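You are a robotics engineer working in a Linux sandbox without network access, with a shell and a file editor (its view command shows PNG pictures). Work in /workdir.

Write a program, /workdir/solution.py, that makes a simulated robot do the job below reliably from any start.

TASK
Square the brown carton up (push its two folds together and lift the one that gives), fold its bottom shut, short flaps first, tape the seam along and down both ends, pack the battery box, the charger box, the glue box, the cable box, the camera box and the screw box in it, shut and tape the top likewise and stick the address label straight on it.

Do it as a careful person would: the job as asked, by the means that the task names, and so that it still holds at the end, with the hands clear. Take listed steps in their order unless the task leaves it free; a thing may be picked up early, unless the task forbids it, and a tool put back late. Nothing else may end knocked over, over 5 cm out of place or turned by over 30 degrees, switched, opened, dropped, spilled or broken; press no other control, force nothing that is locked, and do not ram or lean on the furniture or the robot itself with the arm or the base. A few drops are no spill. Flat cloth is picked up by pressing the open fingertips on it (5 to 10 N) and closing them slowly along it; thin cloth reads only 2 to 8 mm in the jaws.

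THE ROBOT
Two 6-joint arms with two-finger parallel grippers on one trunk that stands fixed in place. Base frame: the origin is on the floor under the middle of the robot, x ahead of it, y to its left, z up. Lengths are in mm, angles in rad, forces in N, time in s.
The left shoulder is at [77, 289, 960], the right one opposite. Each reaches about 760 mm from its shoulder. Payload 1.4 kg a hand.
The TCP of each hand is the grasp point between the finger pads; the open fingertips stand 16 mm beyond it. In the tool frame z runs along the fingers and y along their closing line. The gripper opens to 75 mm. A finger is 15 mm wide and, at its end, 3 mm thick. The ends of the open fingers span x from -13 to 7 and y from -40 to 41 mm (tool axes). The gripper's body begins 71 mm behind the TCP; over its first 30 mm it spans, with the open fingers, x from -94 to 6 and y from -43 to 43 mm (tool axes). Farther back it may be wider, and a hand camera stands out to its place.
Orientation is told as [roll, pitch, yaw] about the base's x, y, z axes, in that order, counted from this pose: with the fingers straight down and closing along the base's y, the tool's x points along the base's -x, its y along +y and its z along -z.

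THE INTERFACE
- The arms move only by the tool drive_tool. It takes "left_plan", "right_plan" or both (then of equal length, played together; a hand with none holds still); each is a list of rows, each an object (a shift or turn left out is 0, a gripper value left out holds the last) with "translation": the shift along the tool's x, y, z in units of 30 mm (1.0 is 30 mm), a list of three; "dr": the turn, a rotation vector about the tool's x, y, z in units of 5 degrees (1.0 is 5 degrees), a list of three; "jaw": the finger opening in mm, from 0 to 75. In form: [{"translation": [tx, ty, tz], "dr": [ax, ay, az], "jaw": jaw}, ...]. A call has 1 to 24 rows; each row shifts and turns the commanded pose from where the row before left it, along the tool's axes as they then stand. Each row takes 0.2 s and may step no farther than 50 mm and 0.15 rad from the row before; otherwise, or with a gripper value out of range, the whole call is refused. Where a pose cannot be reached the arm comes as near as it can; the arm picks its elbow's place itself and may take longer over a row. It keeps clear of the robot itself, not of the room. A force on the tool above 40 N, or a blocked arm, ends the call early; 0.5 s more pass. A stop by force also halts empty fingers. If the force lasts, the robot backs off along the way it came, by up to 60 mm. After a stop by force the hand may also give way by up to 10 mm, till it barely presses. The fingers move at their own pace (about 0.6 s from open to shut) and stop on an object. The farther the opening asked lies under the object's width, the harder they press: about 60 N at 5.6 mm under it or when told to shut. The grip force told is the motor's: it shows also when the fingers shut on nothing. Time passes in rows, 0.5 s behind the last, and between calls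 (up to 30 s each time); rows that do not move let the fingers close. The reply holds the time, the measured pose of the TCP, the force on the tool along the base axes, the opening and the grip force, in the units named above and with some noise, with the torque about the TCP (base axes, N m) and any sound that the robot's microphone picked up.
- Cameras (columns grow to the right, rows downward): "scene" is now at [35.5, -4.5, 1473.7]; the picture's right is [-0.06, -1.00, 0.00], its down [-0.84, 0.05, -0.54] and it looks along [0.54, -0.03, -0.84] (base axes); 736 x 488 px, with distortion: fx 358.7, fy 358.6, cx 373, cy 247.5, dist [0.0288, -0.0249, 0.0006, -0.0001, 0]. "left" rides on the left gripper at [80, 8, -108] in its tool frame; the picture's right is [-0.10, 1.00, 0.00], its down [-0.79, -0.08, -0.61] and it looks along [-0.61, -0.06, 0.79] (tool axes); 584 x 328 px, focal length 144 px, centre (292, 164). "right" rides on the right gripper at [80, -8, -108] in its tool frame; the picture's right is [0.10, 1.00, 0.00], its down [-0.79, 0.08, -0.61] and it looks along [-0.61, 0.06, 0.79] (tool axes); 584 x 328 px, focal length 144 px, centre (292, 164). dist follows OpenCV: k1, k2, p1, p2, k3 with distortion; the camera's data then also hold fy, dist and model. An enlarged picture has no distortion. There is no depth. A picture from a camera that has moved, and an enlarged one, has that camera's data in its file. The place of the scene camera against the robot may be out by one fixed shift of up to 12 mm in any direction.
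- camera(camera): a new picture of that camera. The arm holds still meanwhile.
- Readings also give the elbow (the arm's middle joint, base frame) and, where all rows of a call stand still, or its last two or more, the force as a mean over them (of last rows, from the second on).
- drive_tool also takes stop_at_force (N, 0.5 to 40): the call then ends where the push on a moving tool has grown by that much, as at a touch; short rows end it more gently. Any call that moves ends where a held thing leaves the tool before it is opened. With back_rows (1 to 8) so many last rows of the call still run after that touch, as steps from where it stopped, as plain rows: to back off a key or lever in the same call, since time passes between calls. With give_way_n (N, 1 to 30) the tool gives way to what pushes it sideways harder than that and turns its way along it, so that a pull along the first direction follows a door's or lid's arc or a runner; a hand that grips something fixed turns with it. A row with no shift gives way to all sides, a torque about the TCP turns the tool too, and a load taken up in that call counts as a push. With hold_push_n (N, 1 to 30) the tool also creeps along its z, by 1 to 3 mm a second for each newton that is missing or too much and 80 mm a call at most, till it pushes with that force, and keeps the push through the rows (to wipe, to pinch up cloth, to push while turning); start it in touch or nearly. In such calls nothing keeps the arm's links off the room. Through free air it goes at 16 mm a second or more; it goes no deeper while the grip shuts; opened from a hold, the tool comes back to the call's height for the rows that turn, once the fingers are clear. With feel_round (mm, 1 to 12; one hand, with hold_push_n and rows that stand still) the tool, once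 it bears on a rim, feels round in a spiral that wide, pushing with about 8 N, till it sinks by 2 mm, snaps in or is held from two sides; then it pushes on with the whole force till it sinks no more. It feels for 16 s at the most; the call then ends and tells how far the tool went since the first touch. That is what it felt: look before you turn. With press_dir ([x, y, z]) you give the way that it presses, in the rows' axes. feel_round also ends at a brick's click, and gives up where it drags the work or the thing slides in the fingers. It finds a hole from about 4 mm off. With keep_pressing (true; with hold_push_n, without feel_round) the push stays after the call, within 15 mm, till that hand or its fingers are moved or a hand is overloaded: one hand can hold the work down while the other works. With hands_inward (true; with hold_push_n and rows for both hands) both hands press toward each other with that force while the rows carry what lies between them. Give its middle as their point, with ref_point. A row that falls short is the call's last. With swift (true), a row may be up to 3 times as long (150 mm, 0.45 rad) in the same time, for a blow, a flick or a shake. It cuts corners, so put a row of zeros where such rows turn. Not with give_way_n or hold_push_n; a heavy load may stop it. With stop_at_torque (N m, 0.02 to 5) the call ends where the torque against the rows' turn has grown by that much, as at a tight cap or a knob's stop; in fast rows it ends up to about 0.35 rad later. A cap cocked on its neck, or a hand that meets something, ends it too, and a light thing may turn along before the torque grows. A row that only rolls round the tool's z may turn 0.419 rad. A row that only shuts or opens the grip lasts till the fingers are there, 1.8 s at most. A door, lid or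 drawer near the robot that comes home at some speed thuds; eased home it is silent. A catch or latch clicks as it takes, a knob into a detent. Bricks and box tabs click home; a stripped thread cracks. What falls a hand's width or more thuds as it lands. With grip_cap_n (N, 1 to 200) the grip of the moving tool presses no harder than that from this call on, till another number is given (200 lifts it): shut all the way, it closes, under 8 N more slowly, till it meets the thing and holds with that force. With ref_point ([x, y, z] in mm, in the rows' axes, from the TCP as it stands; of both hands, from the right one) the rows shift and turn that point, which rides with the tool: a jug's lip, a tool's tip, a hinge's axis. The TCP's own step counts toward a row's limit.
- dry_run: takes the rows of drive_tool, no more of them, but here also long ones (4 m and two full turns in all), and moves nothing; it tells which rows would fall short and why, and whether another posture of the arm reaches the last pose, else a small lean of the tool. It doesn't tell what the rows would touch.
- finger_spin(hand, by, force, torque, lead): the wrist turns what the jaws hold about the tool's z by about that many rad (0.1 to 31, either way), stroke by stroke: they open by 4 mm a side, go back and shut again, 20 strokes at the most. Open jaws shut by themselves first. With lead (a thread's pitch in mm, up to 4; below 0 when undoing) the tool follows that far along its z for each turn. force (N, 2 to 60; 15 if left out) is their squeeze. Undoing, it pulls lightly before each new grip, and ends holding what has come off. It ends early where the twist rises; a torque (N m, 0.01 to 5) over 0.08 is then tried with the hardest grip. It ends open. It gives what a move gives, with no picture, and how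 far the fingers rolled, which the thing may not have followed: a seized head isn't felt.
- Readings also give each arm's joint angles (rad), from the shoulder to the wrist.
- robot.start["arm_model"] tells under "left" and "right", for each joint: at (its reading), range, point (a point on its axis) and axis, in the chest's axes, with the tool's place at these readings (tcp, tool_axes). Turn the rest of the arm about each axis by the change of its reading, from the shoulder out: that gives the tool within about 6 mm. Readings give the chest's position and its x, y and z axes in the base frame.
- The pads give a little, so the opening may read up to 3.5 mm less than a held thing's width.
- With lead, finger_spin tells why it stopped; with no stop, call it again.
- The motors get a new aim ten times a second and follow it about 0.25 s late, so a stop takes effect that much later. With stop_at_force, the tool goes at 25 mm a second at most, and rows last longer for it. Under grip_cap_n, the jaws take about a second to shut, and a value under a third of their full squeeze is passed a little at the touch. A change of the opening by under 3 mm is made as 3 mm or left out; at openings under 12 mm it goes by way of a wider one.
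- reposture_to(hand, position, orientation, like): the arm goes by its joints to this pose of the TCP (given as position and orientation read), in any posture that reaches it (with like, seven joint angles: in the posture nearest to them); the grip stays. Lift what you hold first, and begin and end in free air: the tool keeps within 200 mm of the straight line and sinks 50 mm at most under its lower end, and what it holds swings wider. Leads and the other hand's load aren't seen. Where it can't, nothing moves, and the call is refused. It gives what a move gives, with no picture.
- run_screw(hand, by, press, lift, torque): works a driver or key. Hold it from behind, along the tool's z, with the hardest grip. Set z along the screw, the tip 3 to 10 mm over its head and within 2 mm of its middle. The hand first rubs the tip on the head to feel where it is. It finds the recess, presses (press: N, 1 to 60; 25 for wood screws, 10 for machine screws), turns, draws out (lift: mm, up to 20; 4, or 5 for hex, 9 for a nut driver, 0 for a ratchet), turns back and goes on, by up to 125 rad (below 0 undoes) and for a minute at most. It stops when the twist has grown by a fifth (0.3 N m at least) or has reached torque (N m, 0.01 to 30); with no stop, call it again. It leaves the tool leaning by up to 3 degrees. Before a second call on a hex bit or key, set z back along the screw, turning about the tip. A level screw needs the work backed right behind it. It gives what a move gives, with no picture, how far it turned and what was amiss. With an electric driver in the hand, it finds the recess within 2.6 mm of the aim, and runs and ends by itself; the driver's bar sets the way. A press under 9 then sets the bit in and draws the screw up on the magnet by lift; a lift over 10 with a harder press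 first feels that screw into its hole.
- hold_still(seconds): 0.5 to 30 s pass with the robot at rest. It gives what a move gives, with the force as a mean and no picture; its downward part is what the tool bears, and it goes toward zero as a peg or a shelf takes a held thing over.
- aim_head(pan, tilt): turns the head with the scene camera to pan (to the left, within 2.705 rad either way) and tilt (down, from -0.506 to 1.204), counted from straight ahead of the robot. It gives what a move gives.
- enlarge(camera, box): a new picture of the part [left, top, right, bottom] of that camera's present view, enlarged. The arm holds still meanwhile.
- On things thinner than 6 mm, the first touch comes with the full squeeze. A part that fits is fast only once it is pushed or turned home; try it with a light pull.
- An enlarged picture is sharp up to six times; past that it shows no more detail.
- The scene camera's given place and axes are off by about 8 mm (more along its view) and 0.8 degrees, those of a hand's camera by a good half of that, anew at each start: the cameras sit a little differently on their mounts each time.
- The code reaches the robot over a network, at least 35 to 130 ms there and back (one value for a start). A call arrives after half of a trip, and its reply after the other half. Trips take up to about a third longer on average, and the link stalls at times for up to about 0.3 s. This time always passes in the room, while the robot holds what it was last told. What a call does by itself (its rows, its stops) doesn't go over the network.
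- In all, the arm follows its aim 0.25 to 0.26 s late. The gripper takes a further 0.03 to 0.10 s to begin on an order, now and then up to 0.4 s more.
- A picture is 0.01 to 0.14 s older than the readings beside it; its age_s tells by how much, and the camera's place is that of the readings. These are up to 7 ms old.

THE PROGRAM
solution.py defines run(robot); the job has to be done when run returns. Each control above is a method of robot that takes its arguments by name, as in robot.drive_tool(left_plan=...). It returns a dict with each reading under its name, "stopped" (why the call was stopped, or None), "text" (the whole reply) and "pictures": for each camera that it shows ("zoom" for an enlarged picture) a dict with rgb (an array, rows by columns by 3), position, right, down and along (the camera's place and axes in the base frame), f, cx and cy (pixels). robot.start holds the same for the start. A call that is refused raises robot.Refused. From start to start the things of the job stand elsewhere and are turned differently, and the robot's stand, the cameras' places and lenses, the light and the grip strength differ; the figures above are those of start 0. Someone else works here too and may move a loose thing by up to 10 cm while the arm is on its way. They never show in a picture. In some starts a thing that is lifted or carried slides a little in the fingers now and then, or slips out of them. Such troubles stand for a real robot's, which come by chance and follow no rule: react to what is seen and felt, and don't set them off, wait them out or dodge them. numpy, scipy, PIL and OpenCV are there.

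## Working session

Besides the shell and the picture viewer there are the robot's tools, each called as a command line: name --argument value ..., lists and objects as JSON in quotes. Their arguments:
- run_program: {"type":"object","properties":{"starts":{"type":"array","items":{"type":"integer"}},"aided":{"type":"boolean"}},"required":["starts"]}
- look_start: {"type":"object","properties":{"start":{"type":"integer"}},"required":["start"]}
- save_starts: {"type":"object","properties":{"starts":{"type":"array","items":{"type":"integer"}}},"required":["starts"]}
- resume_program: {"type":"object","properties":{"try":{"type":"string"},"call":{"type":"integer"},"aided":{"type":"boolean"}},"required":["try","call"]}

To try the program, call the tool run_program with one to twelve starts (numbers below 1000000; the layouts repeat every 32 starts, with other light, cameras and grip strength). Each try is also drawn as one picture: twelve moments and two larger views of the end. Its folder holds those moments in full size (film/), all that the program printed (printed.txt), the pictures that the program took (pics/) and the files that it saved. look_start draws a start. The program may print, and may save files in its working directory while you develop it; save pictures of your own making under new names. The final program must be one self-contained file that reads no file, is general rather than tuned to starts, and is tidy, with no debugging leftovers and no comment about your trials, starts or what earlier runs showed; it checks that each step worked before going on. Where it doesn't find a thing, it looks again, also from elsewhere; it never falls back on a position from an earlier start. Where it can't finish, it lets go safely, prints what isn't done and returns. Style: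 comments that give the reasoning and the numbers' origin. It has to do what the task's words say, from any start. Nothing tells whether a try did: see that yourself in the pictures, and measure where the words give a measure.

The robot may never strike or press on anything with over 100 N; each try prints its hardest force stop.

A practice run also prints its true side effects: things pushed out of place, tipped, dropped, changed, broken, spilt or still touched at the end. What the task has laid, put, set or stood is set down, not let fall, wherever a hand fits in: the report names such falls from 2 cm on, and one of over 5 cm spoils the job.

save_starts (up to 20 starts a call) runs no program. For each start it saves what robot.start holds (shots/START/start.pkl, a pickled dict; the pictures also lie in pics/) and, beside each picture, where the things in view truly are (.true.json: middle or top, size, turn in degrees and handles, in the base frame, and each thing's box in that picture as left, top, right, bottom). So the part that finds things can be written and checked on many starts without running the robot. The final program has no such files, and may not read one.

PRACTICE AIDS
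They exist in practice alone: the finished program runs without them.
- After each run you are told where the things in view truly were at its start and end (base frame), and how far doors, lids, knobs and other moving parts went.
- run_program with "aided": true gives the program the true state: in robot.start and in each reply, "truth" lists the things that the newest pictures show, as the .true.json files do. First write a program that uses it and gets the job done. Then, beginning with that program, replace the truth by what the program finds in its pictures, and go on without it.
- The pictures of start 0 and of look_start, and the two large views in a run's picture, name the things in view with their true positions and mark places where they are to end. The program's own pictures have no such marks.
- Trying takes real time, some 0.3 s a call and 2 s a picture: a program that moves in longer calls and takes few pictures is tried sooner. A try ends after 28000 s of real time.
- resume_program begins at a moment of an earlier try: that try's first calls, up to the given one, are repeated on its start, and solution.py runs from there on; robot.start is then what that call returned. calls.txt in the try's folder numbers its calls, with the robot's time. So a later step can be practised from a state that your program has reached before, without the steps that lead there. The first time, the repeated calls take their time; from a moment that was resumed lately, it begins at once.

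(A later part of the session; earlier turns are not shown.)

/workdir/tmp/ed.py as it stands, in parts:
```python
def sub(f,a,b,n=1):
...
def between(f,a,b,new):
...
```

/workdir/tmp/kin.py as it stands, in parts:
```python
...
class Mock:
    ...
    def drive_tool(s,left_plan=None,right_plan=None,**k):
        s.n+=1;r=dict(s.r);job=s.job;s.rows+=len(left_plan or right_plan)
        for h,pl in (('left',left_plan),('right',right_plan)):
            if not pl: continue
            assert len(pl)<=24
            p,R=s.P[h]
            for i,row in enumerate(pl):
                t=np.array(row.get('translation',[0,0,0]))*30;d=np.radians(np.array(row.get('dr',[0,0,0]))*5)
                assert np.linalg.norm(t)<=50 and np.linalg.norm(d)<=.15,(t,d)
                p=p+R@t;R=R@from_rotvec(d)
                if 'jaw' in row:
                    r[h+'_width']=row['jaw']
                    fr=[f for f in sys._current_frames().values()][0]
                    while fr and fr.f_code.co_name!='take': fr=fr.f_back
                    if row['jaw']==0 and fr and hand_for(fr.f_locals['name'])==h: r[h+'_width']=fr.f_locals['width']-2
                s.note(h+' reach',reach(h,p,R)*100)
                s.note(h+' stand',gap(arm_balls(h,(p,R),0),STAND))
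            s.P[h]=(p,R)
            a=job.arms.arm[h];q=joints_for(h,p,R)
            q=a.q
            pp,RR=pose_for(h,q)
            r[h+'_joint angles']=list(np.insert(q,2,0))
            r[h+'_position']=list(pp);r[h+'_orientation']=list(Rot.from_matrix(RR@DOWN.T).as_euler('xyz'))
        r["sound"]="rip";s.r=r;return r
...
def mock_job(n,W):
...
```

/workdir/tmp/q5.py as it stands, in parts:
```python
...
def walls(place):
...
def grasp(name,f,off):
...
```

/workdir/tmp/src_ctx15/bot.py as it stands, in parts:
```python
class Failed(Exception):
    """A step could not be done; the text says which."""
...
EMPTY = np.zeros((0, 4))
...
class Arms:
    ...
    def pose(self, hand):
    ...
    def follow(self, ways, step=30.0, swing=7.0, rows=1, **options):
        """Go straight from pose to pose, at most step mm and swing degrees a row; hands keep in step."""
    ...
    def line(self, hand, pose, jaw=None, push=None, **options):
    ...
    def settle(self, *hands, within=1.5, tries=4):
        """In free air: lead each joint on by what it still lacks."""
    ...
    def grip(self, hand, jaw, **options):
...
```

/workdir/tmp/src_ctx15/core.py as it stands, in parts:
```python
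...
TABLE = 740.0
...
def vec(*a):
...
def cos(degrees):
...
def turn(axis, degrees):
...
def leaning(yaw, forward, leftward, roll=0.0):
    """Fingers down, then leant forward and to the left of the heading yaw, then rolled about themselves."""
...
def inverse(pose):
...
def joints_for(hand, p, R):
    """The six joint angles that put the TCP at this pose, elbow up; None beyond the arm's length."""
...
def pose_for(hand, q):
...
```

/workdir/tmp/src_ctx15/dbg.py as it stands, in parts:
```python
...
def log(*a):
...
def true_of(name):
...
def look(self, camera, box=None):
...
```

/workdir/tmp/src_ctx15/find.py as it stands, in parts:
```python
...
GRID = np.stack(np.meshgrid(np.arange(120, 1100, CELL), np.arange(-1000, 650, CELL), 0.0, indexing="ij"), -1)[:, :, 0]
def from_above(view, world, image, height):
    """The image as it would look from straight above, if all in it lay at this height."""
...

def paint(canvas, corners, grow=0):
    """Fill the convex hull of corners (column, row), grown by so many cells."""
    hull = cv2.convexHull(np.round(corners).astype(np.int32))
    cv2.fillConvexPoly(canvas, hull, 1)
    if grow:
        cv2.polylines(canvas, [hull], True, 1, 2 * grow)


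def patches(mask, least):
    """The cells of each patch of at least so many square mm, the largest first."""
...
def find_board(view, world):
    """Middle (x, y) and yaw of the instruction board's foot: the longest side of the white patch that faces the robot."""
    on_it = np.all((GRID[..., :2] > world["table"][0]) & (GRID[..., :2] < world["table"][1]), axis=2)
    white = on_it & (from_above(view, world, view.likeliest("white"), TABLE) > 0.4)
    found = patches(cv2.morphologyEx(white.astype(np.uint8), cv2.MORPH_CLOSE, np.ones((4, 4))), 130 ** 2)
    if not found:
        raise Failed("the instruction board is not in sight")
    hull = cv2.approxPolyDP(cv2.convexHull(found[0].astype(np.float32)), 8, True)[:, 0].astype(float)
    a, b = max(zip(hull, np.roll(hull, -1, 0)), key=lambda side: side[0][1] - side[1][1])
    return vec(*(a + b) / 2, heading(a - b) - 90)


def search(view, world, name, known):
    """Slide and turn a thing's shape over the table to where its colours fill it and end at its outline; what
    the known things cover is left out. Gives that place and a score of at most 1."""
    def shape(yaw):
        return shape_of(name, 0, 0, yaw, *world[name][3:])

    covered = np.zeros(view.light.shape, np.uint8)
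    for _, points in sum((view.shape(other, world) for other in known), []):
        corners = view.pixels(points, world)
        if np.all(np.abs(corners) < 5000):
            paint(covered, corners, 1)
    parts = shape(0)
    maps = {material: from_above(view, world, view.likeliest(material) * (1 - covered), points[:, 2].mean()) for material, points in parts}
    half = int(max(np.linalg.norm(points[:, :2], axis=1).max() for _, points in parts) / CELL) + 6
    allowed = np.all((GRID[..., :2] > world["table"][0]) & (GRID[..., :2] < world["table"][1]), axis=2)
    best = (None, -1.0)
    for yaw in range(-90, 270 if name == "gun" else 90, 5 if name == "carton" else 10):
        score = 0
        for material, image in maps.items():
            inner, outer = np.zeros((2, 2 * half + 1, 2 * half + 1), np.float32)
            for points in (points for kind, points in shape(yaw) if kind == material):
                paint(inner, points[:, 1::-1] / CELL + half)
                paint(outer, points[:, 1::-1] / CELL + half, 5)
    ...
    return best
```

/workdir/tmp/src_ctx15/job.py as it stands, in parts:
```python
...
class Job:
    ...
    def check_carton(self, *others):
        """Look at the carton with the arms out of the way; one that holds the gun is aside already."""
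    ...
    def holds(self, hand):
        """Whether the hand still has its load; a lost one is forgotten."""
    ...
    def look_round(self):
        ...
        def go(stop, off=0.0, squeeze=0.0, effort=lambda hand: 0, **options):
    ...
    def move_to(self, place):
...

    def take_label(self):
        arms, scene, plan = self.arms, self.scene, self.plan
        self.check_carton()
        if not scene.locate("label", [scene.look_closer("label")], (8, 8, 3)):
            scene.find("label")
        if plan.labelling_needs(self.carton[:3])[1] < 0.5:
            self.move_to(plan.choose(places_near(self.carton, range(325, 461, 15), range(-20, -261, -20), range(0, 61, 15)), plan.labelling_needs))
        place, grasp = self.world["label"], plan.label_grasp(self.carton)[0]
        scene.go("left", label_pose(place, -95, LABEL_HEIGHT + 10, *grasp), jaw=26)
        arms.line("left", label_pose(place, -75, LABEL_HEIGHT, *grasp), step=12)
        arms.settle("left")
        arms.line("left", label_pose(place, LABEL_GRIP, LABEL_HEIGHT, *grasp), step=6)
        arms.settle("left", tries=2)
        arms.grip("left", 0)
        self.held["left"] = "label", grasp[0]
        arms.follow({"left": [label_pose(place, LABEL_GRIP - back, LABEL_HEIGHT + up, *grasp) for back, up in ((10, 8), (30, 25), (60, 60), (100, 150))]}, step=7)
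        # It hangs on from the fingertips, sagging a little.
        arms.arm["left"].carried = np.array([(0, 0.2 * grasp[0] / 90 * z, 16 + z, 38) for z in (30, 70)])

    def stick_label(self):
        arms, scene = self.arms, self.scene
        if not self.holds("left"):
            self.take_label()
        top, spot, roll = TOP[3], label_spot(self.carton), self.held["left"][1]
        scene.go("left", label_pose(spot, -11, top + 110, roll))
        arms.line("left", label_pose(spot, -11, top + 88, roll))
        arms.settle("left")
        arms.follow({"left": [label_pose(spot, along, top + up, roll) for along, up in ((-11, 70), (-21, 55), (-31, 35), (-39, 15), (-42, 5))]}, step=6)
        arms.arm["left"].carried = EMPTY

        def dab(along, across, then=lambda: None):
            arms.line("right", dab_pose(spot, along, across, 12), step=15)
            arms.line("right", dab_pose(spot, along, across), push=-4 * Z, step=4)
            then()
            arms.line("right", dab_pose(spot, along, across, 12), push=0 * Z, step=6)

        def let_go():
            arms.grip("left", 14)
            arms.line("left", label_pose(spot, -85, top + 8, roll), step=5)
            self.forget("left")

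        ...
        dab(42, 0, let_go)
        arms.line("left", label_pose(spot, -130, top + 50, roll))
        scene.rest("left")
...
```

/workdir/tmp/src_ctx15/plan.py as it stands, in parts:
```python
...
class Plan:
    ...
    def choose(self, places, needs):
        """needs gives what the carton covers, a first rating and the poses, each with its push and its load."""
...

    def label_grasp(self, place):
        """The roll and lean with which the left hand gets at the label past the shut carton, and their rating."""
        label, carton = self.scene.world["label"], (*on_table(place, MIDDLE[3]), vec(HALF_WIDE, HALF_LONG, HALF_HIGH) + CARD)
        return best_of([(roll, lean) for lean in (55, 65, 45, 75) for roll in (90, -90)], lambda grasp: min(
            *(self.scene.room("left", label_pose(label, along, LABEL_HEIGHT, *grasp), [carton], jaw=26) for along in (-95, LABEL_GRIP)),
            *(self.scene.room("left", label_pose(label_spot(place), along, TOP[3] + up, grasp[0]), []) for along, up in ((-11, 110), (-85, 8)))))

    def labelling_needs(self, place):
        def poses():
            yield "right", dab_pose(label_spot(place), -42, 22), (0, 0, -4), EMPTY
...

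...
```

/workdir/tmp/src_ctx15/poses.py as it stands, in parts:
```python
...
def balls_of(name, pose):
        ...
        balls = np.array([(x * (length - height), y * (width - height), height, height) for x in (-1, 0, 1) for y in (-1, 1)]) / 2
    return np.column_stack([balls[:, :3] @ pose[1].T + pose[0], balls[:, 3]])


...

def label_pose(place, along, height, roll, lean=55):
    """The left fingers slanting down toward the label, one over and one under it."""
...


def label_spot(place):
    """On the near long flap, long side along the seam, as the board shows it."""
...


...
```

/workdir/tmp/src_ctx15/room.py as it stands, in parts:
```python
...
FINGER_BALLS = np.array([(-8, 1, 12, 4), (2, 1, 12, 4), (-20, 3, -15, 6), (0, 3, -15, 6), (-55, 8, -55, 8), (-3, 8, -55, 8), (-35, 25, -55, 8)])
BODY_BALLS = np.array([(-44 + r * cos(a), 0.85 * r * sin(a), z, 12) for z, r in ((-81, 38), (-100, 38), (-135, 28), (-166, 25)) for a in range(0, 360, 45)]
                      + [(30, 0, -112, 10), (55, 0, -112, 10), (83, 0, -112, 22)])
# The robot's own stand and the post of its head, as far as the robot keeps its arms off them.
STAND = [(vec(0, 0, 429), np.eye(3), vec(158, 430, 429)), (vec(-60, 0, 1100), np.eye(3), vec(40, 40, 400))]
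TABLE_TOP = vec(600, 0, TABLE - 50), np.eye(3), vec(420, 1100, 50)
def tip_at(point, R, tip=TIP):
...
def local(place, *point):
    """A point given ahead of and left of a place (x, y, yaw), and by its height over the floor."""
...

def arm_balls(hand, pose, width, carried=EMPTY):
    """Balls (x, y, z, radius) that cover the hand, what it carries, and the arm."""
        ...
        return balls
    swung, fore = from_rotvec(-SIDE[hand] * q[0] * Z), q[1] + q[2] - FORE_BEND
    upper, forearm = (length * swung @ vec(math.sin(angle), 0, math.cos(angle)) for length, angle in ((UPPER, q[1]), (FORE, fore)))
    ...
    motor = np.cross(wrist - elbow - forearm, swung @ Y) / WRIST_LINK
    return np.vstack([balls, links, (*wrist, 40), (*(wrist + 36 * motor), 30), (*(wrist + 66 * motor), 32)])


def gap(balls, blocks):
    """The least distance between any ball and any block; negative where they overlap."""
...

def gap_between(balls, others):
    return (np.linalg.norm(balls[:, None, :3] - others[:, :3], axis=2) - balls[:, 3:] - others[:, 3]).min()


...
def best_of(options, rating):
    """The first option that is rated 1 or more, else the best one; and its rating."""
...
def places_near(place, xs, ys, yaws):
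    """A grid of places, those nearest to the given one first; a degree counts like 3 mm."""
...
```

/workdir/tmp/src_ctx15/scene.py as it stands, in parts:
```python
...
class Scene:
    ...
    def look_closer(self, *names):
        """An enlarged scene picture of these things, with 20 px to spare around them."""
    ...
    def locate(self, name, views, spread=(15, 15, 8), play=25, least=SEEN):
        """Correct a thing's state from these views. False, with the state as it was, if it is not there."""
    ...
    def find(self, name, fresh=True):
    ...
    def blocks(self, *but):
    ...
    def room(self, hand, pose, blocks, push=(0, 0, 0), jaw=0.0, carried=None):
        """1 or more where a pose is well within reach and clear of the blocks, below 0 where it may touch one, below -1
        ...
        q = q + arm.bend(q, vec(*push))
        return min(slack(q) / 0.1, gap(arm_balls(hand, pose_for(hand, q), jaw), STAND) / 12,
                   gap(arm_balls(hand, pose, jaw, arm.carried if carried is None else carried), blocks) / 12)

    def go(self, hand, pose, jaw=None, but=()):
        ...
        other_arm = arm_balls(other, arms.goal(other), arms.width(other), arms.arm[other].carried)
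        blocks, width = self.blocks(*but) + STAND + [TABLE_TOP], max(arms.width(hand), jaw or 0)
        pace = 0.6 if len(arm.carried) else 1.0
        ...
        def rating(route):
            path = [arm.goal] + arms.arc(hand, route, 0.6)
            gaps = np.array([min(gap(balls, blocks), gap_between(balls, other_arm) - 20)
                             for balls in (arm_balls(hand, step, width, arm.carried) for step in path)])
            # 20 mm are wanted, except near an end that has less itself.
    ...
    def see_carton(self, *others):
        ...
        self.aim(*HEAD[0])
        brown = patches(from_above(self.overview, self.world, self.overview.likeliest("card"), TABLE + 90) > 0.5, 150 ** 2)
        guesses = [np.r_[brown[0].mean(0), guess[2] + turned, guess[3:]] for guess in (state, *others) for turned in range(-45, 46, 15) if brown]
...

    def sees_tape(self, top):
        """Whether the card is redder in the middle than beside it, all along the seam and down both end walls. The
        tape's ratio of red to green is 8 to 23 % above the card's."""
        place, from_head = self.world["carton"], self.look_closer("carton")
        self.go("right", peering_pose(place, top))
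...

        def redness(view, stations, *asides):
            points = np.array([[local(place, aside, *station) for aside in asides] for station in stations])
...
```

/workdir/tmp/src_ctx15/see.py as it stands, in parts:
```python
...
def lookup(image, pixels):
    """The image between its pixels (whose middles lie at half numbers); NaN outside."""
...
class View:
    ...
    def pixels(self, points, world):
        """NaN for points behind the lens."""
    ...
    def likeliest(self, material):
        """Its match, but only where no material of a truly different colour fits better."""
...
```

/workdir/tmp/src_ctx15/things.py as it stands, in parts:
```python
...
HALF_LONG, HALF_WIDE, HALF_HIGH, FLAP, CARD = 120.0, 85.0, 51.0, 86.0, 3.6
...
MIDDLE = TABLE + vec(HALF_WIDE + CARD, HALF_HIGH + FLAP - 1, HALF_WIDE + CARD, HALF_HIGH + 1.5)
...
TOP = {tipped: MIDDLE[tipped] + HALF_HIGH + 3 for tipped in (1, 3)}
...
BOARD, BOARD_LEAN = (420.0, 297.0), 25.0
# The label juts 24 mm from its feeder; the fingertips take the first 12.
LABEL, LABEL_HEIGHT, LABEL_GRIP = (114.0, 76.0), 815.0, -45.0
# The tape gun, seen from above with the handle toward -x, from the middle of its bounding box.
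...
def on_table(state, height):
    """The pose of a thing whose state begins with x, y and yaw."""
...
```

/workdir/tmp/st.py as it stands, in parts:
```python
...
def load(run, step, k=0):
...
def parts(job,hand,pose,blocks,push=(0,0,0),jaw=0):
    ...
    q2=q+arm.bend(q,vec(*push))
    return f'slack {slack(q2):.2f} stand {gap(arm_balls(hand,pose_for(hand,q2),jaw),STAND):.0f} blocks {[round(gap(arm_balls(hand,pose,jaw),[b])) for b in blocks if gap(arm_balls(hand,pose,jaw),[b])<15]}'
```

```bash
cd /workdir && cat > tmp/e1.py <<'E'
exec(open('/workdir/tmp/ed.py').read())
between('room',"# The robot's own stand and","TABLE_TOP",'''# The robot keeps its arms off its own stand and the post of its head, by an outline of the hand that is somewhat
# wider than the hand itself. Both were measured with dry_run.
STAND = [(vec(0, 0, 427), np.eye(3), vec(167, 430, 428)), (vec(-60, 0, 1100), np.eye(3), vec(40, 40, 400))]
OUTLINE = np.array([(0, 0, 10, 5), (84, 0, -118, 16), *((x, y, -62, r) for x, r in ((0, 8), (-87, 6)) for y in (-54, 54))])
''')
between('room',"def arm_balls","    swung, fore",'''def carried_along(balls, pose):
    return np.column_stack([balls[:, :3] @ pose[1].T + pose[0], balls[:, 3]])


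def link_balls(hand, pose):
    """Balls (x, y, z, radius) that cover the arm up to its wrist."""
    q = joints_for(hand, *pose)
    if q is None:
        return EMPTY
''')
sub('room',"    return np.vstack([balls, links, (*wrist, 40), (*(wrist + 36 * motor), 30), (*(wrist + 66 * motor), 32)])\n",
'''    return np.vstack([links, (*wrist, 40), (*(wrist + 36 * motor), 30), (*(wrist + 66 * motor), 32)])


def arm_balls(hand, pose, width, carried=EMPTY):
    """The same for the hand, what it carries, and the arm."""
    finger = FINGER_BALLS + (0, width / 2, 0, 0)
    return np.vstack([carried_along(np.vstack([finger, finger * (1, -1, 1, 1), BODY_BALLS, carried]), pose), link_balls(hand, pose)])
''')
sub('room',"def gap_between",'''def gap_to_stand(hand, pose):
    return gap(np.vstack([carried_along(OUTLINE, pose), link_balls(hand, pose) + (0, 0, 0, 3)]), STAND)


def gap_between''')
sub('poses',"    return np.column_stack([balls[:, :3] @ pose[1].T + pose[0], balls[:, 3]])\n","    return carried_along(balls, pose)\n")
sub('scene',"gap(arm_balls(hand, pose_for(hand, q), jaw), STAND) / 12","gap_to_stand(hand, pose_for(hand, q)) / 10")
sub('scene',"self.blocks(*but) + STAND + [TABLE_TOP]","self.blocks(*but) + [TABLE_TOP]")
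sub('scene','''min(gap(balls, blocks), gap_between(balls, other_arm) - 20)
                             for balls in (arm_balls(hand, step, width, arm.carried) for step in path)])''',
'''min(gap(balls, blocks), gap_between(balls, other_arm) - 20, gap_to_stand(hand, step))
                             for step in path for balls in [arm_balls(hand, step, width, arm.carried)]])''')
# the table's mask
sub('find',"def paint(",'''def over_table(world):
    return np.all((GRID[..., :2] > world["table"][0]) & (GRID[..., :2] < world["table"][1]), axis=2)


def paint(''')
sub('find','''    on_it = np.all((GRID[..., :2] > world["table"][0]) & (GRID[..., :2] < world["table"][1]), axis=2)
    white = on_it & (''','''    white = over_table(world) & (''')
sub('find','''    allowed = np.all((GRID[..., :2] > world["table"][0]) & (GRID[..., :2] < world["table"][1]), axis=2)
    best = (None, -1.0)''','''    allowed, best = over_table(world), (None, -1.0)''')
sub('scene','''        brown = patches(from_above(self.overview, self.world, self.overview.likeliest("card"), TABLE + 90) > 0.5, 150 ** 2)''',
'''        card = from_above(self.overview, self.world, self.overview.likeliest("card"), TABLE + 90)
        brown = patches(over_table(self.world) & (card > 0.5), 130 ** 2)''')
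# glinting tape
between('scene',"    def sees_tape","        place, from_head",'''    def sees_tape(self, top):
        """Whether the card is redder in the middle than beside it, all along the seam and down both end walls. The
        tape's ratio of red to green is 8 to 23 % above the card's, except where it glints: there it is brighter."""
''')
s=open('/workdir/src/scene.py').read();i=s.index("        def redness")
open('/workdir/src/scene.py','w').write(s[:i]+'''        def colour(view, stations, *asides):
            points = np.array([[local(place, aside, *station) for aside in asides] for station in stations])
            return lookup(np.log(view.rgb + 1), view.pixels(points, self.world)).mean(1)

        def taped(view, stations, glint=math.inf):
            red, green, _ = (colour(view, stations, -11, -7, 7, 11) - colour(view, stations, -60, -45, 45, 60)).T
            return np.all((red - green > 0.04) | (red > glint))

        near, far = ([(end * (HALF_LONG + CARD), top - down) for down in (18, 32)] for end in (1, -1))
        return taped(from_head, [(along, top) for along in range(-100, 101, 25)], 0.12) and taped(from_head, near) and taped(from_hand, far)
''')
# label
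between('poses',"def label_pose","def label_spot",'''def label_pose(place, along, height, roll, skew, lean=55):
    """One left finger over the label and one under it, pitched about its short side; skew brings the arm in from the left."""
    return tip_at(local(place, along, 0, height), turn(Z, place[2]) @ turn(Y, 90 - lean) @ leaning(skew, 90, 0, roll))


''')
between('plan',"    def label_grasp","    def labelling_needs",'''    def label_grasp(self, place):
        """The roll, skew and lean with which the left hand gets at the label past the shut carton, and their rating.
        Steep fingers bend the label against its feeder, and may squeeze it out."""
        label, carton = self.scene.world["label"], (*on_table(place, MIDDLE[3]), vec(HALF_WIDE, HALF_LONG, HALF_HIGH) + CARD)
        return best_of([(roll, skew, lean) for lean in (78, 70, 60) for skew in (0, -18, -35, 18) for roll in (90, -90)], lambda grasp: min(
            *(self.scene.room("left", label_pose(label, along, LABEL_HEIGHT, *grasp), [carton], jaw=26) for along in (-95, LABEL_GRIP)),
            *(self.scene.room("left", label_pose(label_spot(place), along, TOP[3] + up, *grasp[:2]), []) for along, up in ((-11, 110), (-85, 8)))))

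''')
E
python3 tmp/e1.py; sed -i "s/gap(arm_balls(h,(p,R),0),STAND)/gap_to_stand(h,(p,R))/" tmp/kin.py; sed -i "s/gap(arm_balls(hand,pose_for(hand,q2),jaw),STAND)/gap_to_stand(hand,pose_for(hand,q2))/" tmp/st.py
cat > tmp/b4.py <<'E'
exec(open('/workdir/tmp/v2.py').read())
S=pickle.load(open('/workdir/tmp/S.pkl','rb'));hit=np.array([s[1]<99 for s in S]);g=np.array([gap_to_stand('left',s[2]) for s in S])
print(np.percentile(g[hit],[0,5,50,95,100]),g[~hit].min())
E
python3 -W ignore tmp/b4.py
cat > tmp/a4.py <<'E'
import sys
sys.argv=sys.argv[:1]
exec(open('/workdir/tmp/kin.py').read().split("if __name__")[0])
WW=pickle.load(open('/workdir/tmp/worlds.pkl','rb'))
def one(n):
    W=WW[n];rob,job=mock_job(n,W);sc=job.scene
    job.look_round();plan=job.plan;s=f'{n} '
    for nm in ('squaring','tipping','taping','packing'):
        place=getattr(plan,nm);cov,mark,poses=getattr(plan,nm+'_needs')(place)
        ms=[(mark,'sup'),(gap(cov,plan.fixtures)/12,'cov')]+[(sc.room(h,p,plan.fixtures,push,carried=c),f'{h[0]}{i}') for i,(h,p,push,c) in enumerate(poses)]
        m=min(ms);s+=f'|{nm[:3]} {",".join(str(round(x)) for x in place)} {m[0]:.1f} {m[1]} ' if m[0]<1 else ''
    g,m=plan.label_grasp(plan.taping);s+=f'|lab {g} {m:.1f} {plan.labelling_needs(plan.taping)[1]:.1f}'
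    return s
import multiprocessing as mp
for s in mp.Pool(2).imap(one,range(32)): print(s)
E
OMP_NUM_THREADS=1 python3 -W ignore tmp/a4.py
```

```text
[-14.3  -7.    0.4   3.9   8.7] -12.254517633625941
0 |lab (-90, -18, 60) 1.5 1.5
1 |lab (-90, 0, 78) 2.4 1.9
2 |lab (90, 0, 78) 4.1 1.7
3 |lab (90, -18, 78) 1.6 1.6
4 |lab (-90, -18, 60) 1.7 1.7
5 |lab (-90, -35, 60) 1.7 1.7
6 |lab (90, 18, 78) 1.6 1.6
7 |lab (90, 0, 78) 4.1 1.7
8 |lab (90, -18, 78) 1.2 1.2
9 |lab (90, 0, 70) 1.2 1.2
10 |lab (-90, -35, 60) 1.7 1.7
11 |lab (-90, -18, 78) 2.5 2.5
12 |lab (-90, -35, 78) 1.7 1.7
13 |lab (-90, -35, 60) 1.7 1.7
14 |tip 340,-5,0 0.6 cov |tap 400,-135,41 0.3 cov |lab (-90, -18, 60) 1.7 1.7
15 |lab (-90, -35, 78) 2.5 1.9
16 |lab (90, 0, 78) 3.3 1.9
17 |lab (90, 0, 78) 2.1 2.1
18 |tap 420,-115,41 0.9 cov |lab (-90, -35, 60) 1.9 1.9
19 |lab (90, 0, 78) 1.8 1.8
20 |squ 455,-280,-16 0.2 cov |tap 420,-115,41 1.0 r21 |lab (-90, -35, 60) -0.4 -0.4
21 |tap 410,-95,44 0.9 r21 |lab (-90, -18, 60) 1.4 1.4
22 |lab (90, 18, 78) 1.6 1.6
23 |lab (90, -35, 70) 1.4 1.4
24 |lab (90, -18, 78) 1.5 1.5
25 |lab (90, 0, 78) 1.7 1.7
26 |tap 410,-115,41 0.9 r21 |lab (90, -18, 70) 1.3 1.3
27 |lab (90, 0, 70) 1.2 1.2
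28 |lab (90, 0, 78) 1.1 1.1
29 |lab (-90, -18, 60) 1.7 1.7
30 |lab (90, 0, 70) 1.2 1.2
31 |lab (90, -35, 70) 1.9 1.9
```

```bash
cd /workdir && cat > tmp/l5.py <<'E'
exec(open('/workdir/tmp/v2.py').read())
top=(vec(0,0,-50),np.eye(3),vec(500,500,50))
for roll in (90,-90):
  for skew in (18,0,-18,-35):
    out=[]
    for lean in (55,45):
        b=carried_along(np.vstack([(FINGER_BALLS+(0,7,0,0)),(FINGER_BALLS+(0,7,0,0))*(1,-1,1,1),BODY_BALLS]),label_pose((0,0,0),0,5,roll,skew,lean));g=b[:,2]-b[:,3]
        g=np.minimum(g[:7],g[7:14]).round().astype(int).tolist(),int(g[14:-3].min()),int(g[-1]);out.append(g)
    print(roll,skew,*out)
E
python3 -W ignore tmp/l5.py
```

```text
90 18 ([-4, -2, 5, 8, 14, 23, 4], 12, 68) ([-3, -1, 9, 13, 23, 34, 15], 26, 87)
90 0 ([-3, -3, 9, 9, 25, 25, 12], 22, 56) ([-2, -2, 14, 14, 37, 37, 25], 38, 73)
90 -18 ([-2, -4, 11, 7, 33, 23, 15], 26, 37) ([-1, -3, 16, 12, 46, 34, 29], 44, 50)
90 -35 ([-2, -5, 11, 4, 35, 18, 15], 24, 14) ([0, -4, 17, 9, 49, 28, 28], 38, 22)
-90 18 ([-2, -4, 11, 7, 33, 23, 15], 26, 37) ([-1, -3, 16, 12, 46, 34, 29], 44, 50)
-90 0 ([-3, -3, 9, 9, 25, 25, 12], 22, 56) ([-2, -2, 14, 14, 37, 37, 25], 38, 73)
-90 -18 ([-4, -2, 5, 8, 14, 23, 4], 12, 68) ([-3, -1, 9, 13, 23, 34, 15], 26, 87)
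-90 -35 ([-5, -2, 0, 6, 1, 18, -6], -2, 71) ([-4, 0, 3, 11, 6, 28, 3], 5, 92)
```

```bash
cd /workdir && for r in 094_start2 094_start21 094_start22 094_start23 085_start8 085_start9 085_start12; do echo $r $(grep -A90 '> take_label' runs/$r/log.txt | grep -A1 'w26' | grep ' w0' | cut -c1-70| sed 's/P\[.*//') '|' $(grep -A100 '> take_label' runs/$r/log.txt | grep  'm17 l' | tail -n 1| sed 's/P\[.*//'); done
```

```text
094_start2 | [703 1260] m17 l:[ 372 -107 863] lag[ -5 3 -11]
094_start21 | [721 1304] m17 l:[ 310 -147 863] lag[ -2 7 -11]
094_start22 [670 1172] m1 l:[583 192 826] lag[ -7 1 -11] | [678 1190] m17 l:[ 376 -109 860] lag[-4 6 -9]
094_start23 [721 1263] m1 l:[610 82 827] lag[ -5 2 -12] | [730 1281] m17 l:[ 381 -108 862] lag[ -4 5 -11]
085_start8 [688 1248] m1 l:[617 158 831] lag[ -7 3 -16] | [697 1267] m17 l:[ 370 -104 861] lag[-1 1 -9]
085_start9 [674 1210] m1 l:[523 146 825] lag[ -4 0 -10] | [682 1227] m17 l:[375 -97 859] lag[-4 3 -7]
085_start12 [721 1284] m1 l:[579 89 825] lag[ -5 3 -10] | [730 1302] m17 l:[ 371 -111 860] lag[-4 5 -9]
```

```bash
cd /workdir && cat > tmp/e2.py <<'E'
exec(open('/workdir/tmp/ed.py').read())
sub('plan',"lambda grasp: min(\n            *(self.scene.room(\"left\", label_pose(label,","lambda grasp: min(\n            0.45 if grasp[2] < 70 else 1, *(self.scene.room(\"left\", label_pose(label,")
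sub('plan',"((-11, 110), (-85, 8))","((-11, 110), (-85, 11))")
sub('things',"# The label juts 24 mm from its feeder; the fingertips take the first 12.\nLABEL, LABEL_HEIGHT, LABEL_GRIP = (114.0, 76.0), 815.0, -45.0",
 "# The label juts 22 mm from its feeder. The fingertips take the first 12, and it stays straight for 26 beyond them.\nLABEL, LABEL_HEIGHT, LABEL_GRIP, LABEL_STIFF = (114.0, 76.0), 815.0, -45.0, 26.0")
between('job',"    def take_label","        def dab(",'''    def take_label(self):
        arms, scene, plan = self.arms, self.scene, self.plan
        self.check_carton()
        self.world["label"] = np.r_[scene.feeder, LABEL_HEIGHT]
        if not scene.locate("label", [scene.look_closer("label")], (8, 8, 3)):
            scene.find("label")
        scene.feeder = self.world["label"][:3]
        if plan.labelling_needs(self.carton[:3])[1] < 0.5:
            self.move_to(plan.choose(places_near(self.carton, range(325, 461, 15), range(-20, -261, -20), range(0, 61, 15)), plan.labelling_needs))
        grasp = plan.label_grasp(self.carton)[0]

        def pose(along, up):
            return label_pose(self.world["label"], along, self.world["label"][3] + up, *grasp)

        def on_feeder():
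            return scene.locate("label", [scene.look("left")], (5, 5, 2, 5), play=12)

        scene.go("left", pose(-95, 30), jaw=24)
        if not on_feeder():
            raise Failed("the label is not where it was")
        arms.line("left", pose(-75, 0), step=12)
        arms.settle("left")
        arms.line("left", pose(LABEL_GRIP, 0), step=6)
        arms.settle("left", tries=2)
        # The label will slant as the fingers do: they rise first, so that they do not dig it into the feeder.
        rise = LABEL_STIFF * cos(grasp[2])
        arms.line("left", pose(LABEL_GRIP, rise), step=3)
        arms.grip("left", 0)
        arms.follow({"left": [pose(LABEL_GRIP - back, rise + up) for back, up in ((10, 8), (30, 25), (60, 60), (100, 140))]}, step=7)
        if on_feeder():
            raise Failed("the label has stayed on its feeder")
        self.held["left"] = "label", grasp[:2]
        # It hangs down at about 47 degrees.
        hanging = np.array([(21, 0, -22, 38), (50, 0, -51, 38)])
        arms.arm["left"].carried = carried_along(hanging, inverse(label_pose(np.zeros(3), 0, 0, *grasp[:2])))

    def stick_label(self):
        arms, scene = self.arms, self.scene
        if not self.holds("left"):
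            self.take_label()
        top, spot, grasp = TOP[3], label_spot(self.carton), self.held["left"][1]
        scene.go("left", label_pose(spot, -11, top + 110, *grasp))
        arms.line("left", label_pose(spot, -11, top + 88, *grasp))
        arms.settle("left")
        # Its far end touches first, and the hand swings down about that.
        arms.follow({"left": [label_pose(spot, along, top + up, *grasp) for along, up in ((-11, 70), (-21, 55), (-31, 35), (-39, 18), (-42, 10))]}, step=6)
        arms.arm["left"].carried = EMPTY

''')
sub('job','label_pose(spot, -85, top + 8, roll)','label_pose(spot, -85, top + 11, *grasp)')
sub('job','label_pose(spot, -130, top + 50, roll)','label_pose(spot, -130, top + 50, *grasp)')
E
python3 tmp/e2.py
cat > tmp/x_l.py <<'E'
def label_test(self):
    arms, scene, plan = self.arms, self.scene, self.plan
    self.check_carton = scene.rest
    G = {17: (90, 0, 78), 18: (-90, -35, 60), 22: (90, -18, 70), 0: (-90, -18, 70)}
    k = min({17: 694, 18: 585, 22: 621}.items(), key=lambda kv: abs(kv[1] - self.world['label'][0]))[0]
    plan.labelling_needs = lambda p: (0, 1); plan.label_grasp = lambda p: (G[k], 1)
    self.take_label()
    g = self.held['left'][1]
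    scene.go('left', label_pose(vec(400, -130, -45), -11, 960, *g)); arms.settle('left')
    scene.look('left'); scene.look('scene'); log('END', true_of('label'), arms.spot('left'))
Job.steps = lambda self: [("look round", self.look_round), ("label", lambda: label_test(self))]
Job.return_gun = Job.free_hands = lambda self: None
E
./mk.sh src/dbg.py tmp/x_l.py
```

```text
(no output)
```

run_program --starts '[17,18,22]' --aided true

```text
start 17: the program crashed; ended at 108 s after 61 calls; force stops 0; side effects: order label is still touched; picture: runs/097_start17/film.png
truly, at the start (base frame, mm): battery box middle [440.0, 125.0, 749.0], turned -5.0 degrees; brown carton inside top [478.0, -110.0, 828.0], turned -105.0 degrees; charger box middle [372.0, 358.0, 757.0], turned 110.0 degrees; glue box middle [646.0, 340.0, 753.0], turned 147.0 degrees; cable box middle [500.0, 373.0, 752.0], turned -43.0 degrees; camera box middle [488.0, 252.0, 751.0], turned -101.0 degrees; screw box middle [588.0, 140.0, 750.0], turned -66.0 degrees; address label middle [699.0, 165.0, 815.0], turned -111.0 degrees; brown carton front bottom flap middle [431.0, -97.0, 742.0], turned to 0.0 degrees (shut 90.0, open 0.0); brown carton left bottom flap middle [444.0, -64.0, 749.0], turned to 0.0 degrees (shut 90.0, open 0.0); brown carton back bottom flap middle [385.0, -261.0, 752.0], turned to 0.0 degrees (shut 90.0, open 0.0); brown carton left wall middle [530.0, -88.0, 749.0], turned to 2.0 degrees (shut 90.0, open 0.0); brown carton back wall middle [476.0, -286.0, 752.0], turned to 178.0 degrees (shut 90.0, open 0.0); brown carton left top flap middle [617.0, -112.0, 749.0], turned to 0.0 degrees (shut 90.0, open 0.0); brown carton back top flap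 middle [566.0, -311.0, 752.0], turned to 0.0 degrees (shut 90.0, open 0.0); label feeder middle [723.0, 156.0, 777.0], turned -111.0 degrees
truly, at the end (base frame, mm): battery box middle [440.0, 125.0, 749.0], turned -5.0 degrees; brown carton inside top [478.0, -110.0, 828.0], turned -105.0 degrees; glue box middle [646.0, 340.0, 753.0], turned 147.0 degrees; cable box middle [500.0, 373.0, 752.0], turned -43.0 degrees; camera box middle [488.0, 252.0, 751.0], turned -101.0 degrees; screw box middle [588.0, 140.0, 750.0], turned -66.0 degrees; address label middle [417.0, -148.0, 921.0], turned -135.0 degrees; brown carton front bottom flap middle [431.0, -97.0, 742.0], turned to 0.0 degrees (shut 90.0, open 0.0); brown carton left bottom flap middle [444.0, -64.0, 749.0], turned to 0.0 degrees (shut 90.0, open 0.0); brown carton back bottom flap middle [385.0, -261.0, 752.0], turned to 0.0 degrees (shut 90.0, open 0.0); brown carton left wall middle [530.0, -88.0, 749.0], turned to 2.0 degrees (shut 90.0, open 0.0); brown carton right bottom flap middle [380.0, -296.0, 745.0], turned to -0.0 degrees (shut 90.0, open 0.0); brown carton back wall middle [476.0, -286.0, 752.0], turned to 178.0 degrees (shut 90.0, open 0.0); brown carton left top flap middle [617.0, -112.0, 749.0], turned to 0.0 degrees (shut 90.0, open 0.0); brown carton front top flap middle [612.0, -147.0, 742.0], turned to 0.0 degrees (shut 90.0, open 0.0); brown carton back top flap middle [566.0, -311.0, 752.0], turned to 0.0 degrees (shut 90.0, open 0.0)
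truly, parts that move: brown carton front bottom flap turns from 90 (shut) to 0 (open) degrees: 0 at the start, 0 to 0 on the way, 0 at the end; brown carton left bottom flap turns from 90 (shut) to 0 (open) degrees: 0 at the start, 0 to 0 on the way, 0 at the end; brown carton back bottom flap turns from 90 (shut) to 0 (open) degrees: 0 at the start, 0 to 0 on the way, 0 at the end; brown carton left wall turns from 90 (shut) to 0 (open) degrees: 2 at the start, 2 to 2 on the way, 2 at the end; brown carton back wall turns from 90 (shut) to 0 (open) degrees: 178 at the start, 178 to 178 on the way, 178 at the end; brown carton left top flap turns from 90 (shut) to 0 (open) degrees: 0 at the start, 0 to 0 on the way, 0 at the end; brown carton back top flap turns from 90 (shut) to 0 (open) degrees: 0 at the start, 0 to 0 on the way, 0 at the end; brown carton right bottom flap turns from 90 (shut) to 0 (open) degrees: -0 at the start, -0 to -0 on the way, -0 at the end
Traceback (most recent call last):
  File "solution.py", line 2352, in run
    _run(Spy(robot))
    ~~~~^^^^^^^^^^^^
  File "solution.py", line 2242, in run
    steps += [step for step in tidying if not job.attempt(*step)]
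                                              ~~~~~~~~~~~^^^^^^^
  File "solution.py", line 2324, in attempt
    REC['states'].append((NOW['n'], name, pickle.dumps((self.world, {h: vars(a) for h, a in self.arms.arm.items()}, self.scene.on_table, self.scene.feeder, self.scene.grey,
                                          ~~~~~~~~~~~~^^^^^^^^^^^^^^^^^^^^^^^^^^^^^^^^^^^^^^^^^^^^^^^^^^^^^^^^^^^^^^^^^^^^^^^^^^^^^^^^^^^^^^^^^^^^^^^^^^^^^^^^^^^^^^^^^^^^^^
AttributeError: Can't get local object 'label_test.<locals>.<lambda>'

start 18: the program crashed; ended at 142 s after 81 calls; force stops 0; side effects: order label is still touched; picture: runs/097_start18/film.png
truly, at the start (base frame, mm): brown carton middle [364.0, -332.0, 742.0], turned -91.0 degrees; battery box middle [304.0, -118.0, 749.0], turned 38.0 degrees; brown carton inside top [320.0, -331.0, 828.0], turned -91.0 degrees; charger box middle [377.0, 21.0, 757.0], turned 16.0 degrees; glue box middle [275.0, 40.0, 753.0], turned 54.0 degrees; cable box middle [442.0, -74.0, 752.0], turned -14.0 degrees; camera box middle [328.0, 143.0, 751.0], turned 112.0 degrees; screw box middle [482.0, 42.0, 750.0], turned -46.0 degrees; address label middle [581.0, 20.0, 815.0], turned -90.0 degrees; brown carton left bottom flap middle [275.0, -295.0, 749.0], turned to 0.0 degrees (shut 90.0, open 0.0); brown carton front bottom flap middle [271.0, -330.0, 742.0], turned to 0.0 degrees (shut 90.0, open 0.0); brown carton left wall middle [365.0, -297.0, 749.0], turned to 2.0 degrees (shut 90.0, open 0.0); brown carton left top flap middle [455.0, -299.0, 749.0], turned to 0.0 degrees (shut 90.0, open 0.0); brown carton front top flap middle [458.0, -335.0, 742.0], turned to 0.0 degrees (shut 90.0, open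 0.0); brown carton back bottom flap middle [267.0, -500.0, 752.0], turned to 0.0 degrees (shut 90.0, open 0.0); brown carton back wall middle [360.0, -502.0, 752.0], turned to 178.0 degrees (shut 90.0, open 0.0)
truly, at the end (base frame, mm): brown carton middle [364.0, -332.0, 742.0], turned -91.0 degrees; battery box middle [304.0, -118.0, 749.0], turned 38.0 degrees; brown carton inside top [320.0, -331.0, 828.0], turned -91.0 degrees; charger box middle [377.0, 21.0, 757.0], turned 16.0 degrees; glue box middle [275.0, 40.0, 753.0], turned 54.0 degrees; cable box middle [442.0, -74.0, 752.0], turned -14.0 degrees; camera box middle [328.0, 143.0, 751.0], turned 112.0 degrees; screw box middle [482.0, 42.0, 750.0], turned -46.0 degrees; address label middle [412.0, -152.0, 923.0], turned -135.0 degrees; brown carton back bottom flap middle [267.0, -500.0, 752.0], turned to 0.0 degrees (shut 90.0, open 0.0); brown carton left wall middle [365.0, -297.0, 749.0], turned to 2.0 degrees (shut 90.0, open 0.0); brown carton left top flap middle [455.0, -299.0, 749.0], turned to 0.0 degrees (shut 90.0, open 0.0); brown carton left bottom flap middle [275.0, -295.0, 749.0], turned to 0.0 degrees (shut 90.0, open 0.0); brown carton front top flap middle [458.0, -335.0, 742.0], turned to 0.0 degrees (shut 90.0, open 0.0); label feeder middle [607.0, 20.0, 777.0], turned -90.0 degrees; brown carton back wall middle [360.0, -502.0, 752.0], turned to 178.0 degrees (shut 90.0, open 0.0)
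truly, parts that move: brown carton left bottom flap turns from 90 (shut) to 0 (open) degrees: 0 at the start, 0 to 0 on the way, 0 at the end; brown carton front bottom flap turns from 90 (shut) to 0 (open) degrees: 0 at the start, 0 to 0 on the way, 0 at the end; brown carton left wall turns from 90 (shut) to 0 (open) degrees: 2 at the start, 2 to 2 on the way, 2 at the end; brown carton left top flap turns from 90 (shut) to 0 (open) degrees: 0 at the start, 0 to 0 on the way, 0 at the end; brown carton front top flap turns from 90 (shut) to 0 (open) degrees: 0 at the start, 0 to 0 on the way, 0 at the end; brown carton back bottom flap turns from 90 (shut) to 0 (open) degrees: 0 at the start, 0 to 0 on the way, 0 at the end; brown carton back wall turns from 90 (shut) to 0 (open) degrees: 178 at the start, 178 to 178 on the way, 178 at the end; brown carton back top flap turns from 90 (shut) to 0 (open) degrees: 0 at the start, 0 to 0 on the way, 0 at the end
label: the label has stayed on its feeder
Traceback (most recent call last):
  File "solution.py", line 2352, in run
    _run(Spy(robot))
    ~~~~^^^^^^^^^^^^
  File "solution.py", line 2242, in run
    steps += [step for step in tidying if not job.attempt(*step)]
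                                              ~~~~~~~~~~~^^^^^^^
  File "solution.py", line 2324, in attempt
    REC['states'].append((NOW['n'], name, pickle.dumps((self.world, {h: vars(a) for h, a in self.arms.arm.items()}, self.scene.on_table, self.scene.feeder, self.scene.grey,
                                          ~~~~~~~~~~~~^^^^^^^^^^^^^^^^^^^^^^^^^^^^^^^^^^^^^^^^^^^^^^^^^^^^^^^^^^^^^^^^^^^^^^^^^^^^^^^^^^^^^^^^^^^^^^^^^^^^^^^^^^^^^^^^^^^^^^
AttributeError: Can't get local object 'label_test.<locals>.<lambda>'

start 22: the program crashed; ended at 108 s after 61 calls; force stops 0; side effects: order label is still touched; picture: runs/097_start22/film.png
truly, at the start (base frame, mm): brown carton middle [406.0, -47.0, 742.0], turned -84.0 degrees; battery box middle [335.0, 135.0, 749.0], turned 2.0 degrees; brown carton inside top [362.0, -52.0, 828.0], turned -84.0 degrees; charger box middle [294.0, 380.0, 757.0], turned -99.0 degrees; glue box middle [314.0, 270.0, 753.0], turned 29.0 degrees; cable box middle [465.0, 135.0, 752.0], turned -2.0 degrees; camera box middle [558.0, 332.0, 751.0], turned -69.0 degrees; screw box middle [432.0, 246.0, 750.0], turned -150.0 degrees; address label middle [615.0, 200.0, 815.0], turned -90.0 degrees; brown carton left bottom flap middle [313.0, -22.0, 749.0], turned to 0.0 degrees (shut 90.0, open 0.0); brown carton front bottom flap middle [313.0, -58.0, 742.0], turned to 0.0 degrees (shut 90.0, open 0.0); brown carton left wall middle [402.0, -12.0, 749.0], turned to 2.0 degrees (shut 90.0, open 0.0); brown carton back bottom flap middle [331.0, -226.0, 752.0], turned to 0.0 degrees (shut 90.0, open 0.0); brown carton left top flap middle [491.0, -2.0, 749.0], turned to 0.0 degrees (shut 90.0, open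 0.0); brown carton back wall middle [425.0, -216.0, 752.0], turned to 178.0 degrees (shut 90.0, open 0.0); brown carton back top flap middle [518.0, -206.0, 752.0], turned to 0.0 degrees (shut 90.0, open 0.0)
truly, at the end (base frame, mm): battery box middle [335.0, 135.0, 749.0], turned 2.0 degrees; brown carton inside top [362.0, -52.0, 828.0], turned -84.0 degrees; charger box middle [294.0, 380.0, 757.0], turned -99.0 degrees; glue box middle [314.0, 270.0, 753.0], turned 29.0 degrees; cable box middle [465.0, 135.0, 752.0], turned -2.0 degrees; camera box middle [558.0, 332.0, 751.0], turned -69.0 degrees; address label middle [408.0, -147.0, 920.0], turned -135.0 degrees; brown carton left wall middle [402.0, -12.0, 749.0], turned to 2.0 degrees (shut 90.0, open 0.0); brown carton front bottom flap middle [313.0, -58.0, 742.0], turned to 0.0 degrees (shut 90.0, open 0.0); brown carton left bottom flap middle [313.0, -22.0, 749.0], turned to 0.0 degrees (shut 90.0, open 0.0); brown carton back wall middle [425.0, -216.0, 752.0], turned to 178.0 degrees (shut 90.0, open 0.0); brown carton back bottom flap middle [331.0, -226.0, 752.0], turned to 0.0 degrees (shut 90.0, open 0.0); brown carton front top flap middle [499.0, -37.0, 742.0], turned to 0.0 degrees (shut 90.0, open 0.0); brown carton left top flap middle [491.0, -2.0, 749.0], turned to 0.0 degrees (shut 90.0, open 0.0); brown carton right bottom flap middle [339.0, -261.0, 745.0], turned to -0.0 degrees (shut 90.0, open 0.0); brown carton back top flap middle [518.0, -206.0, 752.0], turned to 0.0 degrees (shut 90.0, open 0.0)
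truly, parts that move: brown carton left bottom flap turns from 90 (shut) to 0 (open) degrees: 0 at the start, 0 to 0 on the way, 0 at the end; brown carton front bottom flap turns from 90 (shut) to 0 (open) degrees: 0 at the start, 0 to 0 on the way, 0 at the end; brown carton left wall turns from 90 (shut) to 0 (open) degrees: 2 at the start, 2 to 2 on the way, 2 at the end; brown carton back bottom flap turns from 90 (shut) to 0 (open) degrees: 0 at the start, 0 to 0 on the way, 0 at the end; brown carton left top flap turns from 90 (shut) to 0 (open) degrees: 0 at the start, 0 to 0 on the way, 0 at the end; brown carton back wall turns from 90 (shut) to 0 (open) degrees: 178 at the start, 178 to 178 on the way, 178 at the end; brown carton back top flap turns from 90 (shut) to 0 (open) degrees: 0 at the start, 0 to 0 on the way, 0 at the end; brown carton front top flap turns from 90 (shut) to 0 (open) degrees: 0 at the start, 0 to 0 on the way, 0 at the end
Traceback (most recent call last):
  File "solution.py", line 2352, in run
    _run(Spy(robot))
    ~~~~^^^^^^^^^^^^
  File "solution.py", line 2242, in run
    steps += [step for step in tidying if not job.attempt(*step)]
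                                              ~~~~~~~~~~~^^^^^^^
  File "solution.py", line 2324, in attempt
    REC['states'].append((NOW['n'], name, pickle.dumps((self.world, {h: vars(a) for h, a in self.arms.arm.items()}, self.scene.on_table, self.scene.feeder, self.scene.grey,
                                          ~~~~~~~~~~~~^^^^^^^^^^^^^^^^^^^^^^^^^^^^^^^^^^^^^^^^^^^^^^^^^^^^^^^^^^^^^^^^^^^^^^^^^^^^^^^^^^^^^^^^^^^^^^^^^^^^^^^^^^^^^^^^^^^^^^
AttributeError: Can't get local object 'label_test.<locals>.<lambda>'
```

```bash
cd /workdir && for s in 17 22 18; do grep -A60 '===== label' runs/097_start$s/log.txt | grep -v 'm24\|m1 .*w24' | cut -c1-130 | sed 's/P\[0 0 0\]//' | head -$([ $s = 18 ] && echo 34 || echo 11); done
```

```text
[ 42   78] ===== label
[ 42   78] > take_label
[ 43   78]  FIT label 1.00 [43] [694.2 166.8 -20.4 815. ] | true [699.0, 165.0, 815.0] -111.0 tilt 0 @43
[ 45   89]  m2 l:[603 197 845] lag[2 3 0]  w24 
[ 46   89]  FIT label 0.98 [46] [691.4 167.5 -20.3 814.1] | true [699.0, 165.0, 815.0] -111.0 tilt 0 @46
[ 47   90]  m3 l:[620 193 815] lag[ 1  1 -1]  w24 
[ 50   93]  m5 l:[650 182 816] lag[-1  1 -2]  w24 
[ 53   96]  m2 l:[649 183 817] lag[0 0 2]  w24 
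[ 54   96]  m1 l:[650 184 820] lag[-1 -1 -1]  w0 
[ 56  103]  m2 l:[557 218 959] lag[-2  0  0]  w0 
[ 57  103]  FIT label 0.33 [57] [698.4 164.8 -20.4 823.6] | true [602.0, 201.0, 940.0] -110.0 tilt 27 @57
[ 42   78] ===== label
[ 42   78] > take_label
[ 43   78]  FIT label 1.00 [43] [620.5 193.4  -0.4 815. ] | true [615.0, 200.0, 815.0] -90.0 tilt 0 @43
[ 46   88]  FIT label 0.99 [46] [617.8 196.2  -0.1 811.5] | true [615.0, 200.0, 815.0] -90.0 tilt 0 @46
[ 47   90]  m4 l:[543 195 813] lag[ 0  1 -1]  w24 
[ 49   92]  m5 l:[571 198 808] lag[ 2 -2  3]  w24 
[ 52   95]  m3 l:[571 196 819] lag[2 0 1]  w24 
[ 53   96]  m1 l:[571 196 822] lag[ 2  0 -2]  w0 
[ 55  102]  m2 l:[469 195 958] lag[4 1 3]  w0 
[ 56  102]  FIT label 0.34 [56] [628.5 198.6  -0.2 822.2] | true [505.0, 197.0, 935.0] -90.0 tilt 34 @56
[ 57  106] m16 l:[ 389 -125  959] lag[3 3 1]  w0 
[ 42   78] ===== label
[ 42   78] > take_label
[ 43   78]  FIT label 1.00 [43] [584.4  25.5   0.6 815. ] | true [581.0, 20.0, 815.0] -90.0 tilt 0 @43
[ 46   90]  FIT label 0.85 [46] [580.9  25.1   0.4 812.4] | true [581.0, 20.0, 815.0] -90.0 tilt 0 @46
[ 47   92]  m4 l:[505  24 812] lag[1 0 1]  w24 
[ 48   94]  m5 l:[534  23 813] lag[2 2 0]  w24 
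[ 50   96]  m5 l:[535  26 823] lag[ 1 -1  2]  w24 
[ 51   97]  m1 l:[530  26 816] lag[ 6 -1  9]  w0 
[ 53  103]  m2 l:[436  24 965] lag[0 0 0]  w0 
[ 54  103]  FIT label 1.00 [54] [580.4  25.8   0.4 813.6] | true [581.0, 20.0, 815.0] -90.0 tilt 0 @54
[ 54  103]  EXC take_label Failed('the label has stayed on its feeder')
[ 54  103] > back_off
[ 55  105]  m3 l:[436  23 965] lag[0 1 0]  w0 r:[ 158 -549  985] lag[ 0  0 -2] P[0 0 0] w0 
[ 56  106]  m5 l:[ 411   44 1013] lag[ 0 -1  1]  w0 
[ 57  107]  m1 r:[ 159 -549  985] lag[-1  0 -2]  w0 
[ 57  107] > take_label
[ 58  112]  m20 l:[151 542 984] lag[0 1 0]  w0 
[ 59  112]  FIT label 1.00 [59] [584.4  25.3   0.6 815. ] | true [581.0, 20.0, 815.0] -90.0 tilt 0 @59
[ 62  119]  FIT label 0.87 [62] [581.7  24.7   0.4 813.2] | true [581.0, 20.0, 815.0] -90.0 tilt 0 @62
[ 63  120]  m4 l:[505  24 814] lag[ 2  0 -1]  w24 
[ 68  126]  m5 l:[537  23 815] lag[ 0  1 -2]  w24 
[ 71  129]  m5 l:[538  24 827] lag[-1  0 -1]  w24 
[ 72  130]  m1 l:[538  24 829] lag[-1  0 -3]  w0 
[ 74  136]  m2 l:[438  24 973] lag[-2  0 -6]  w0 
[ 75  136]  FIT label 0.00 [75] [581.7  24.7   0.4 813.2] | true [472.0, 22.0, 942.0] -90.0 tilt 41 @75
[ 76  140] m12 l:[ 391 -121  960] lag[ 1 -1  0]  w0 
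[ 77  140] m1 l:[ 392 -123  959] lag[1 1 1]  w0 
[ 78  141] m1 l:[ 392 -120  957] lag[ 0 -2  3]  w0 
[ 79  142] m1 l:[ 392 -123  960] lag[0 1 0]  w0 
[ 81  142] END [412.0, -152.0, 923.0] -135.0 tilt 47 @81 [ 391.8 -123.3  960.3]
[ 81  142] ===== put the tape gun back
```

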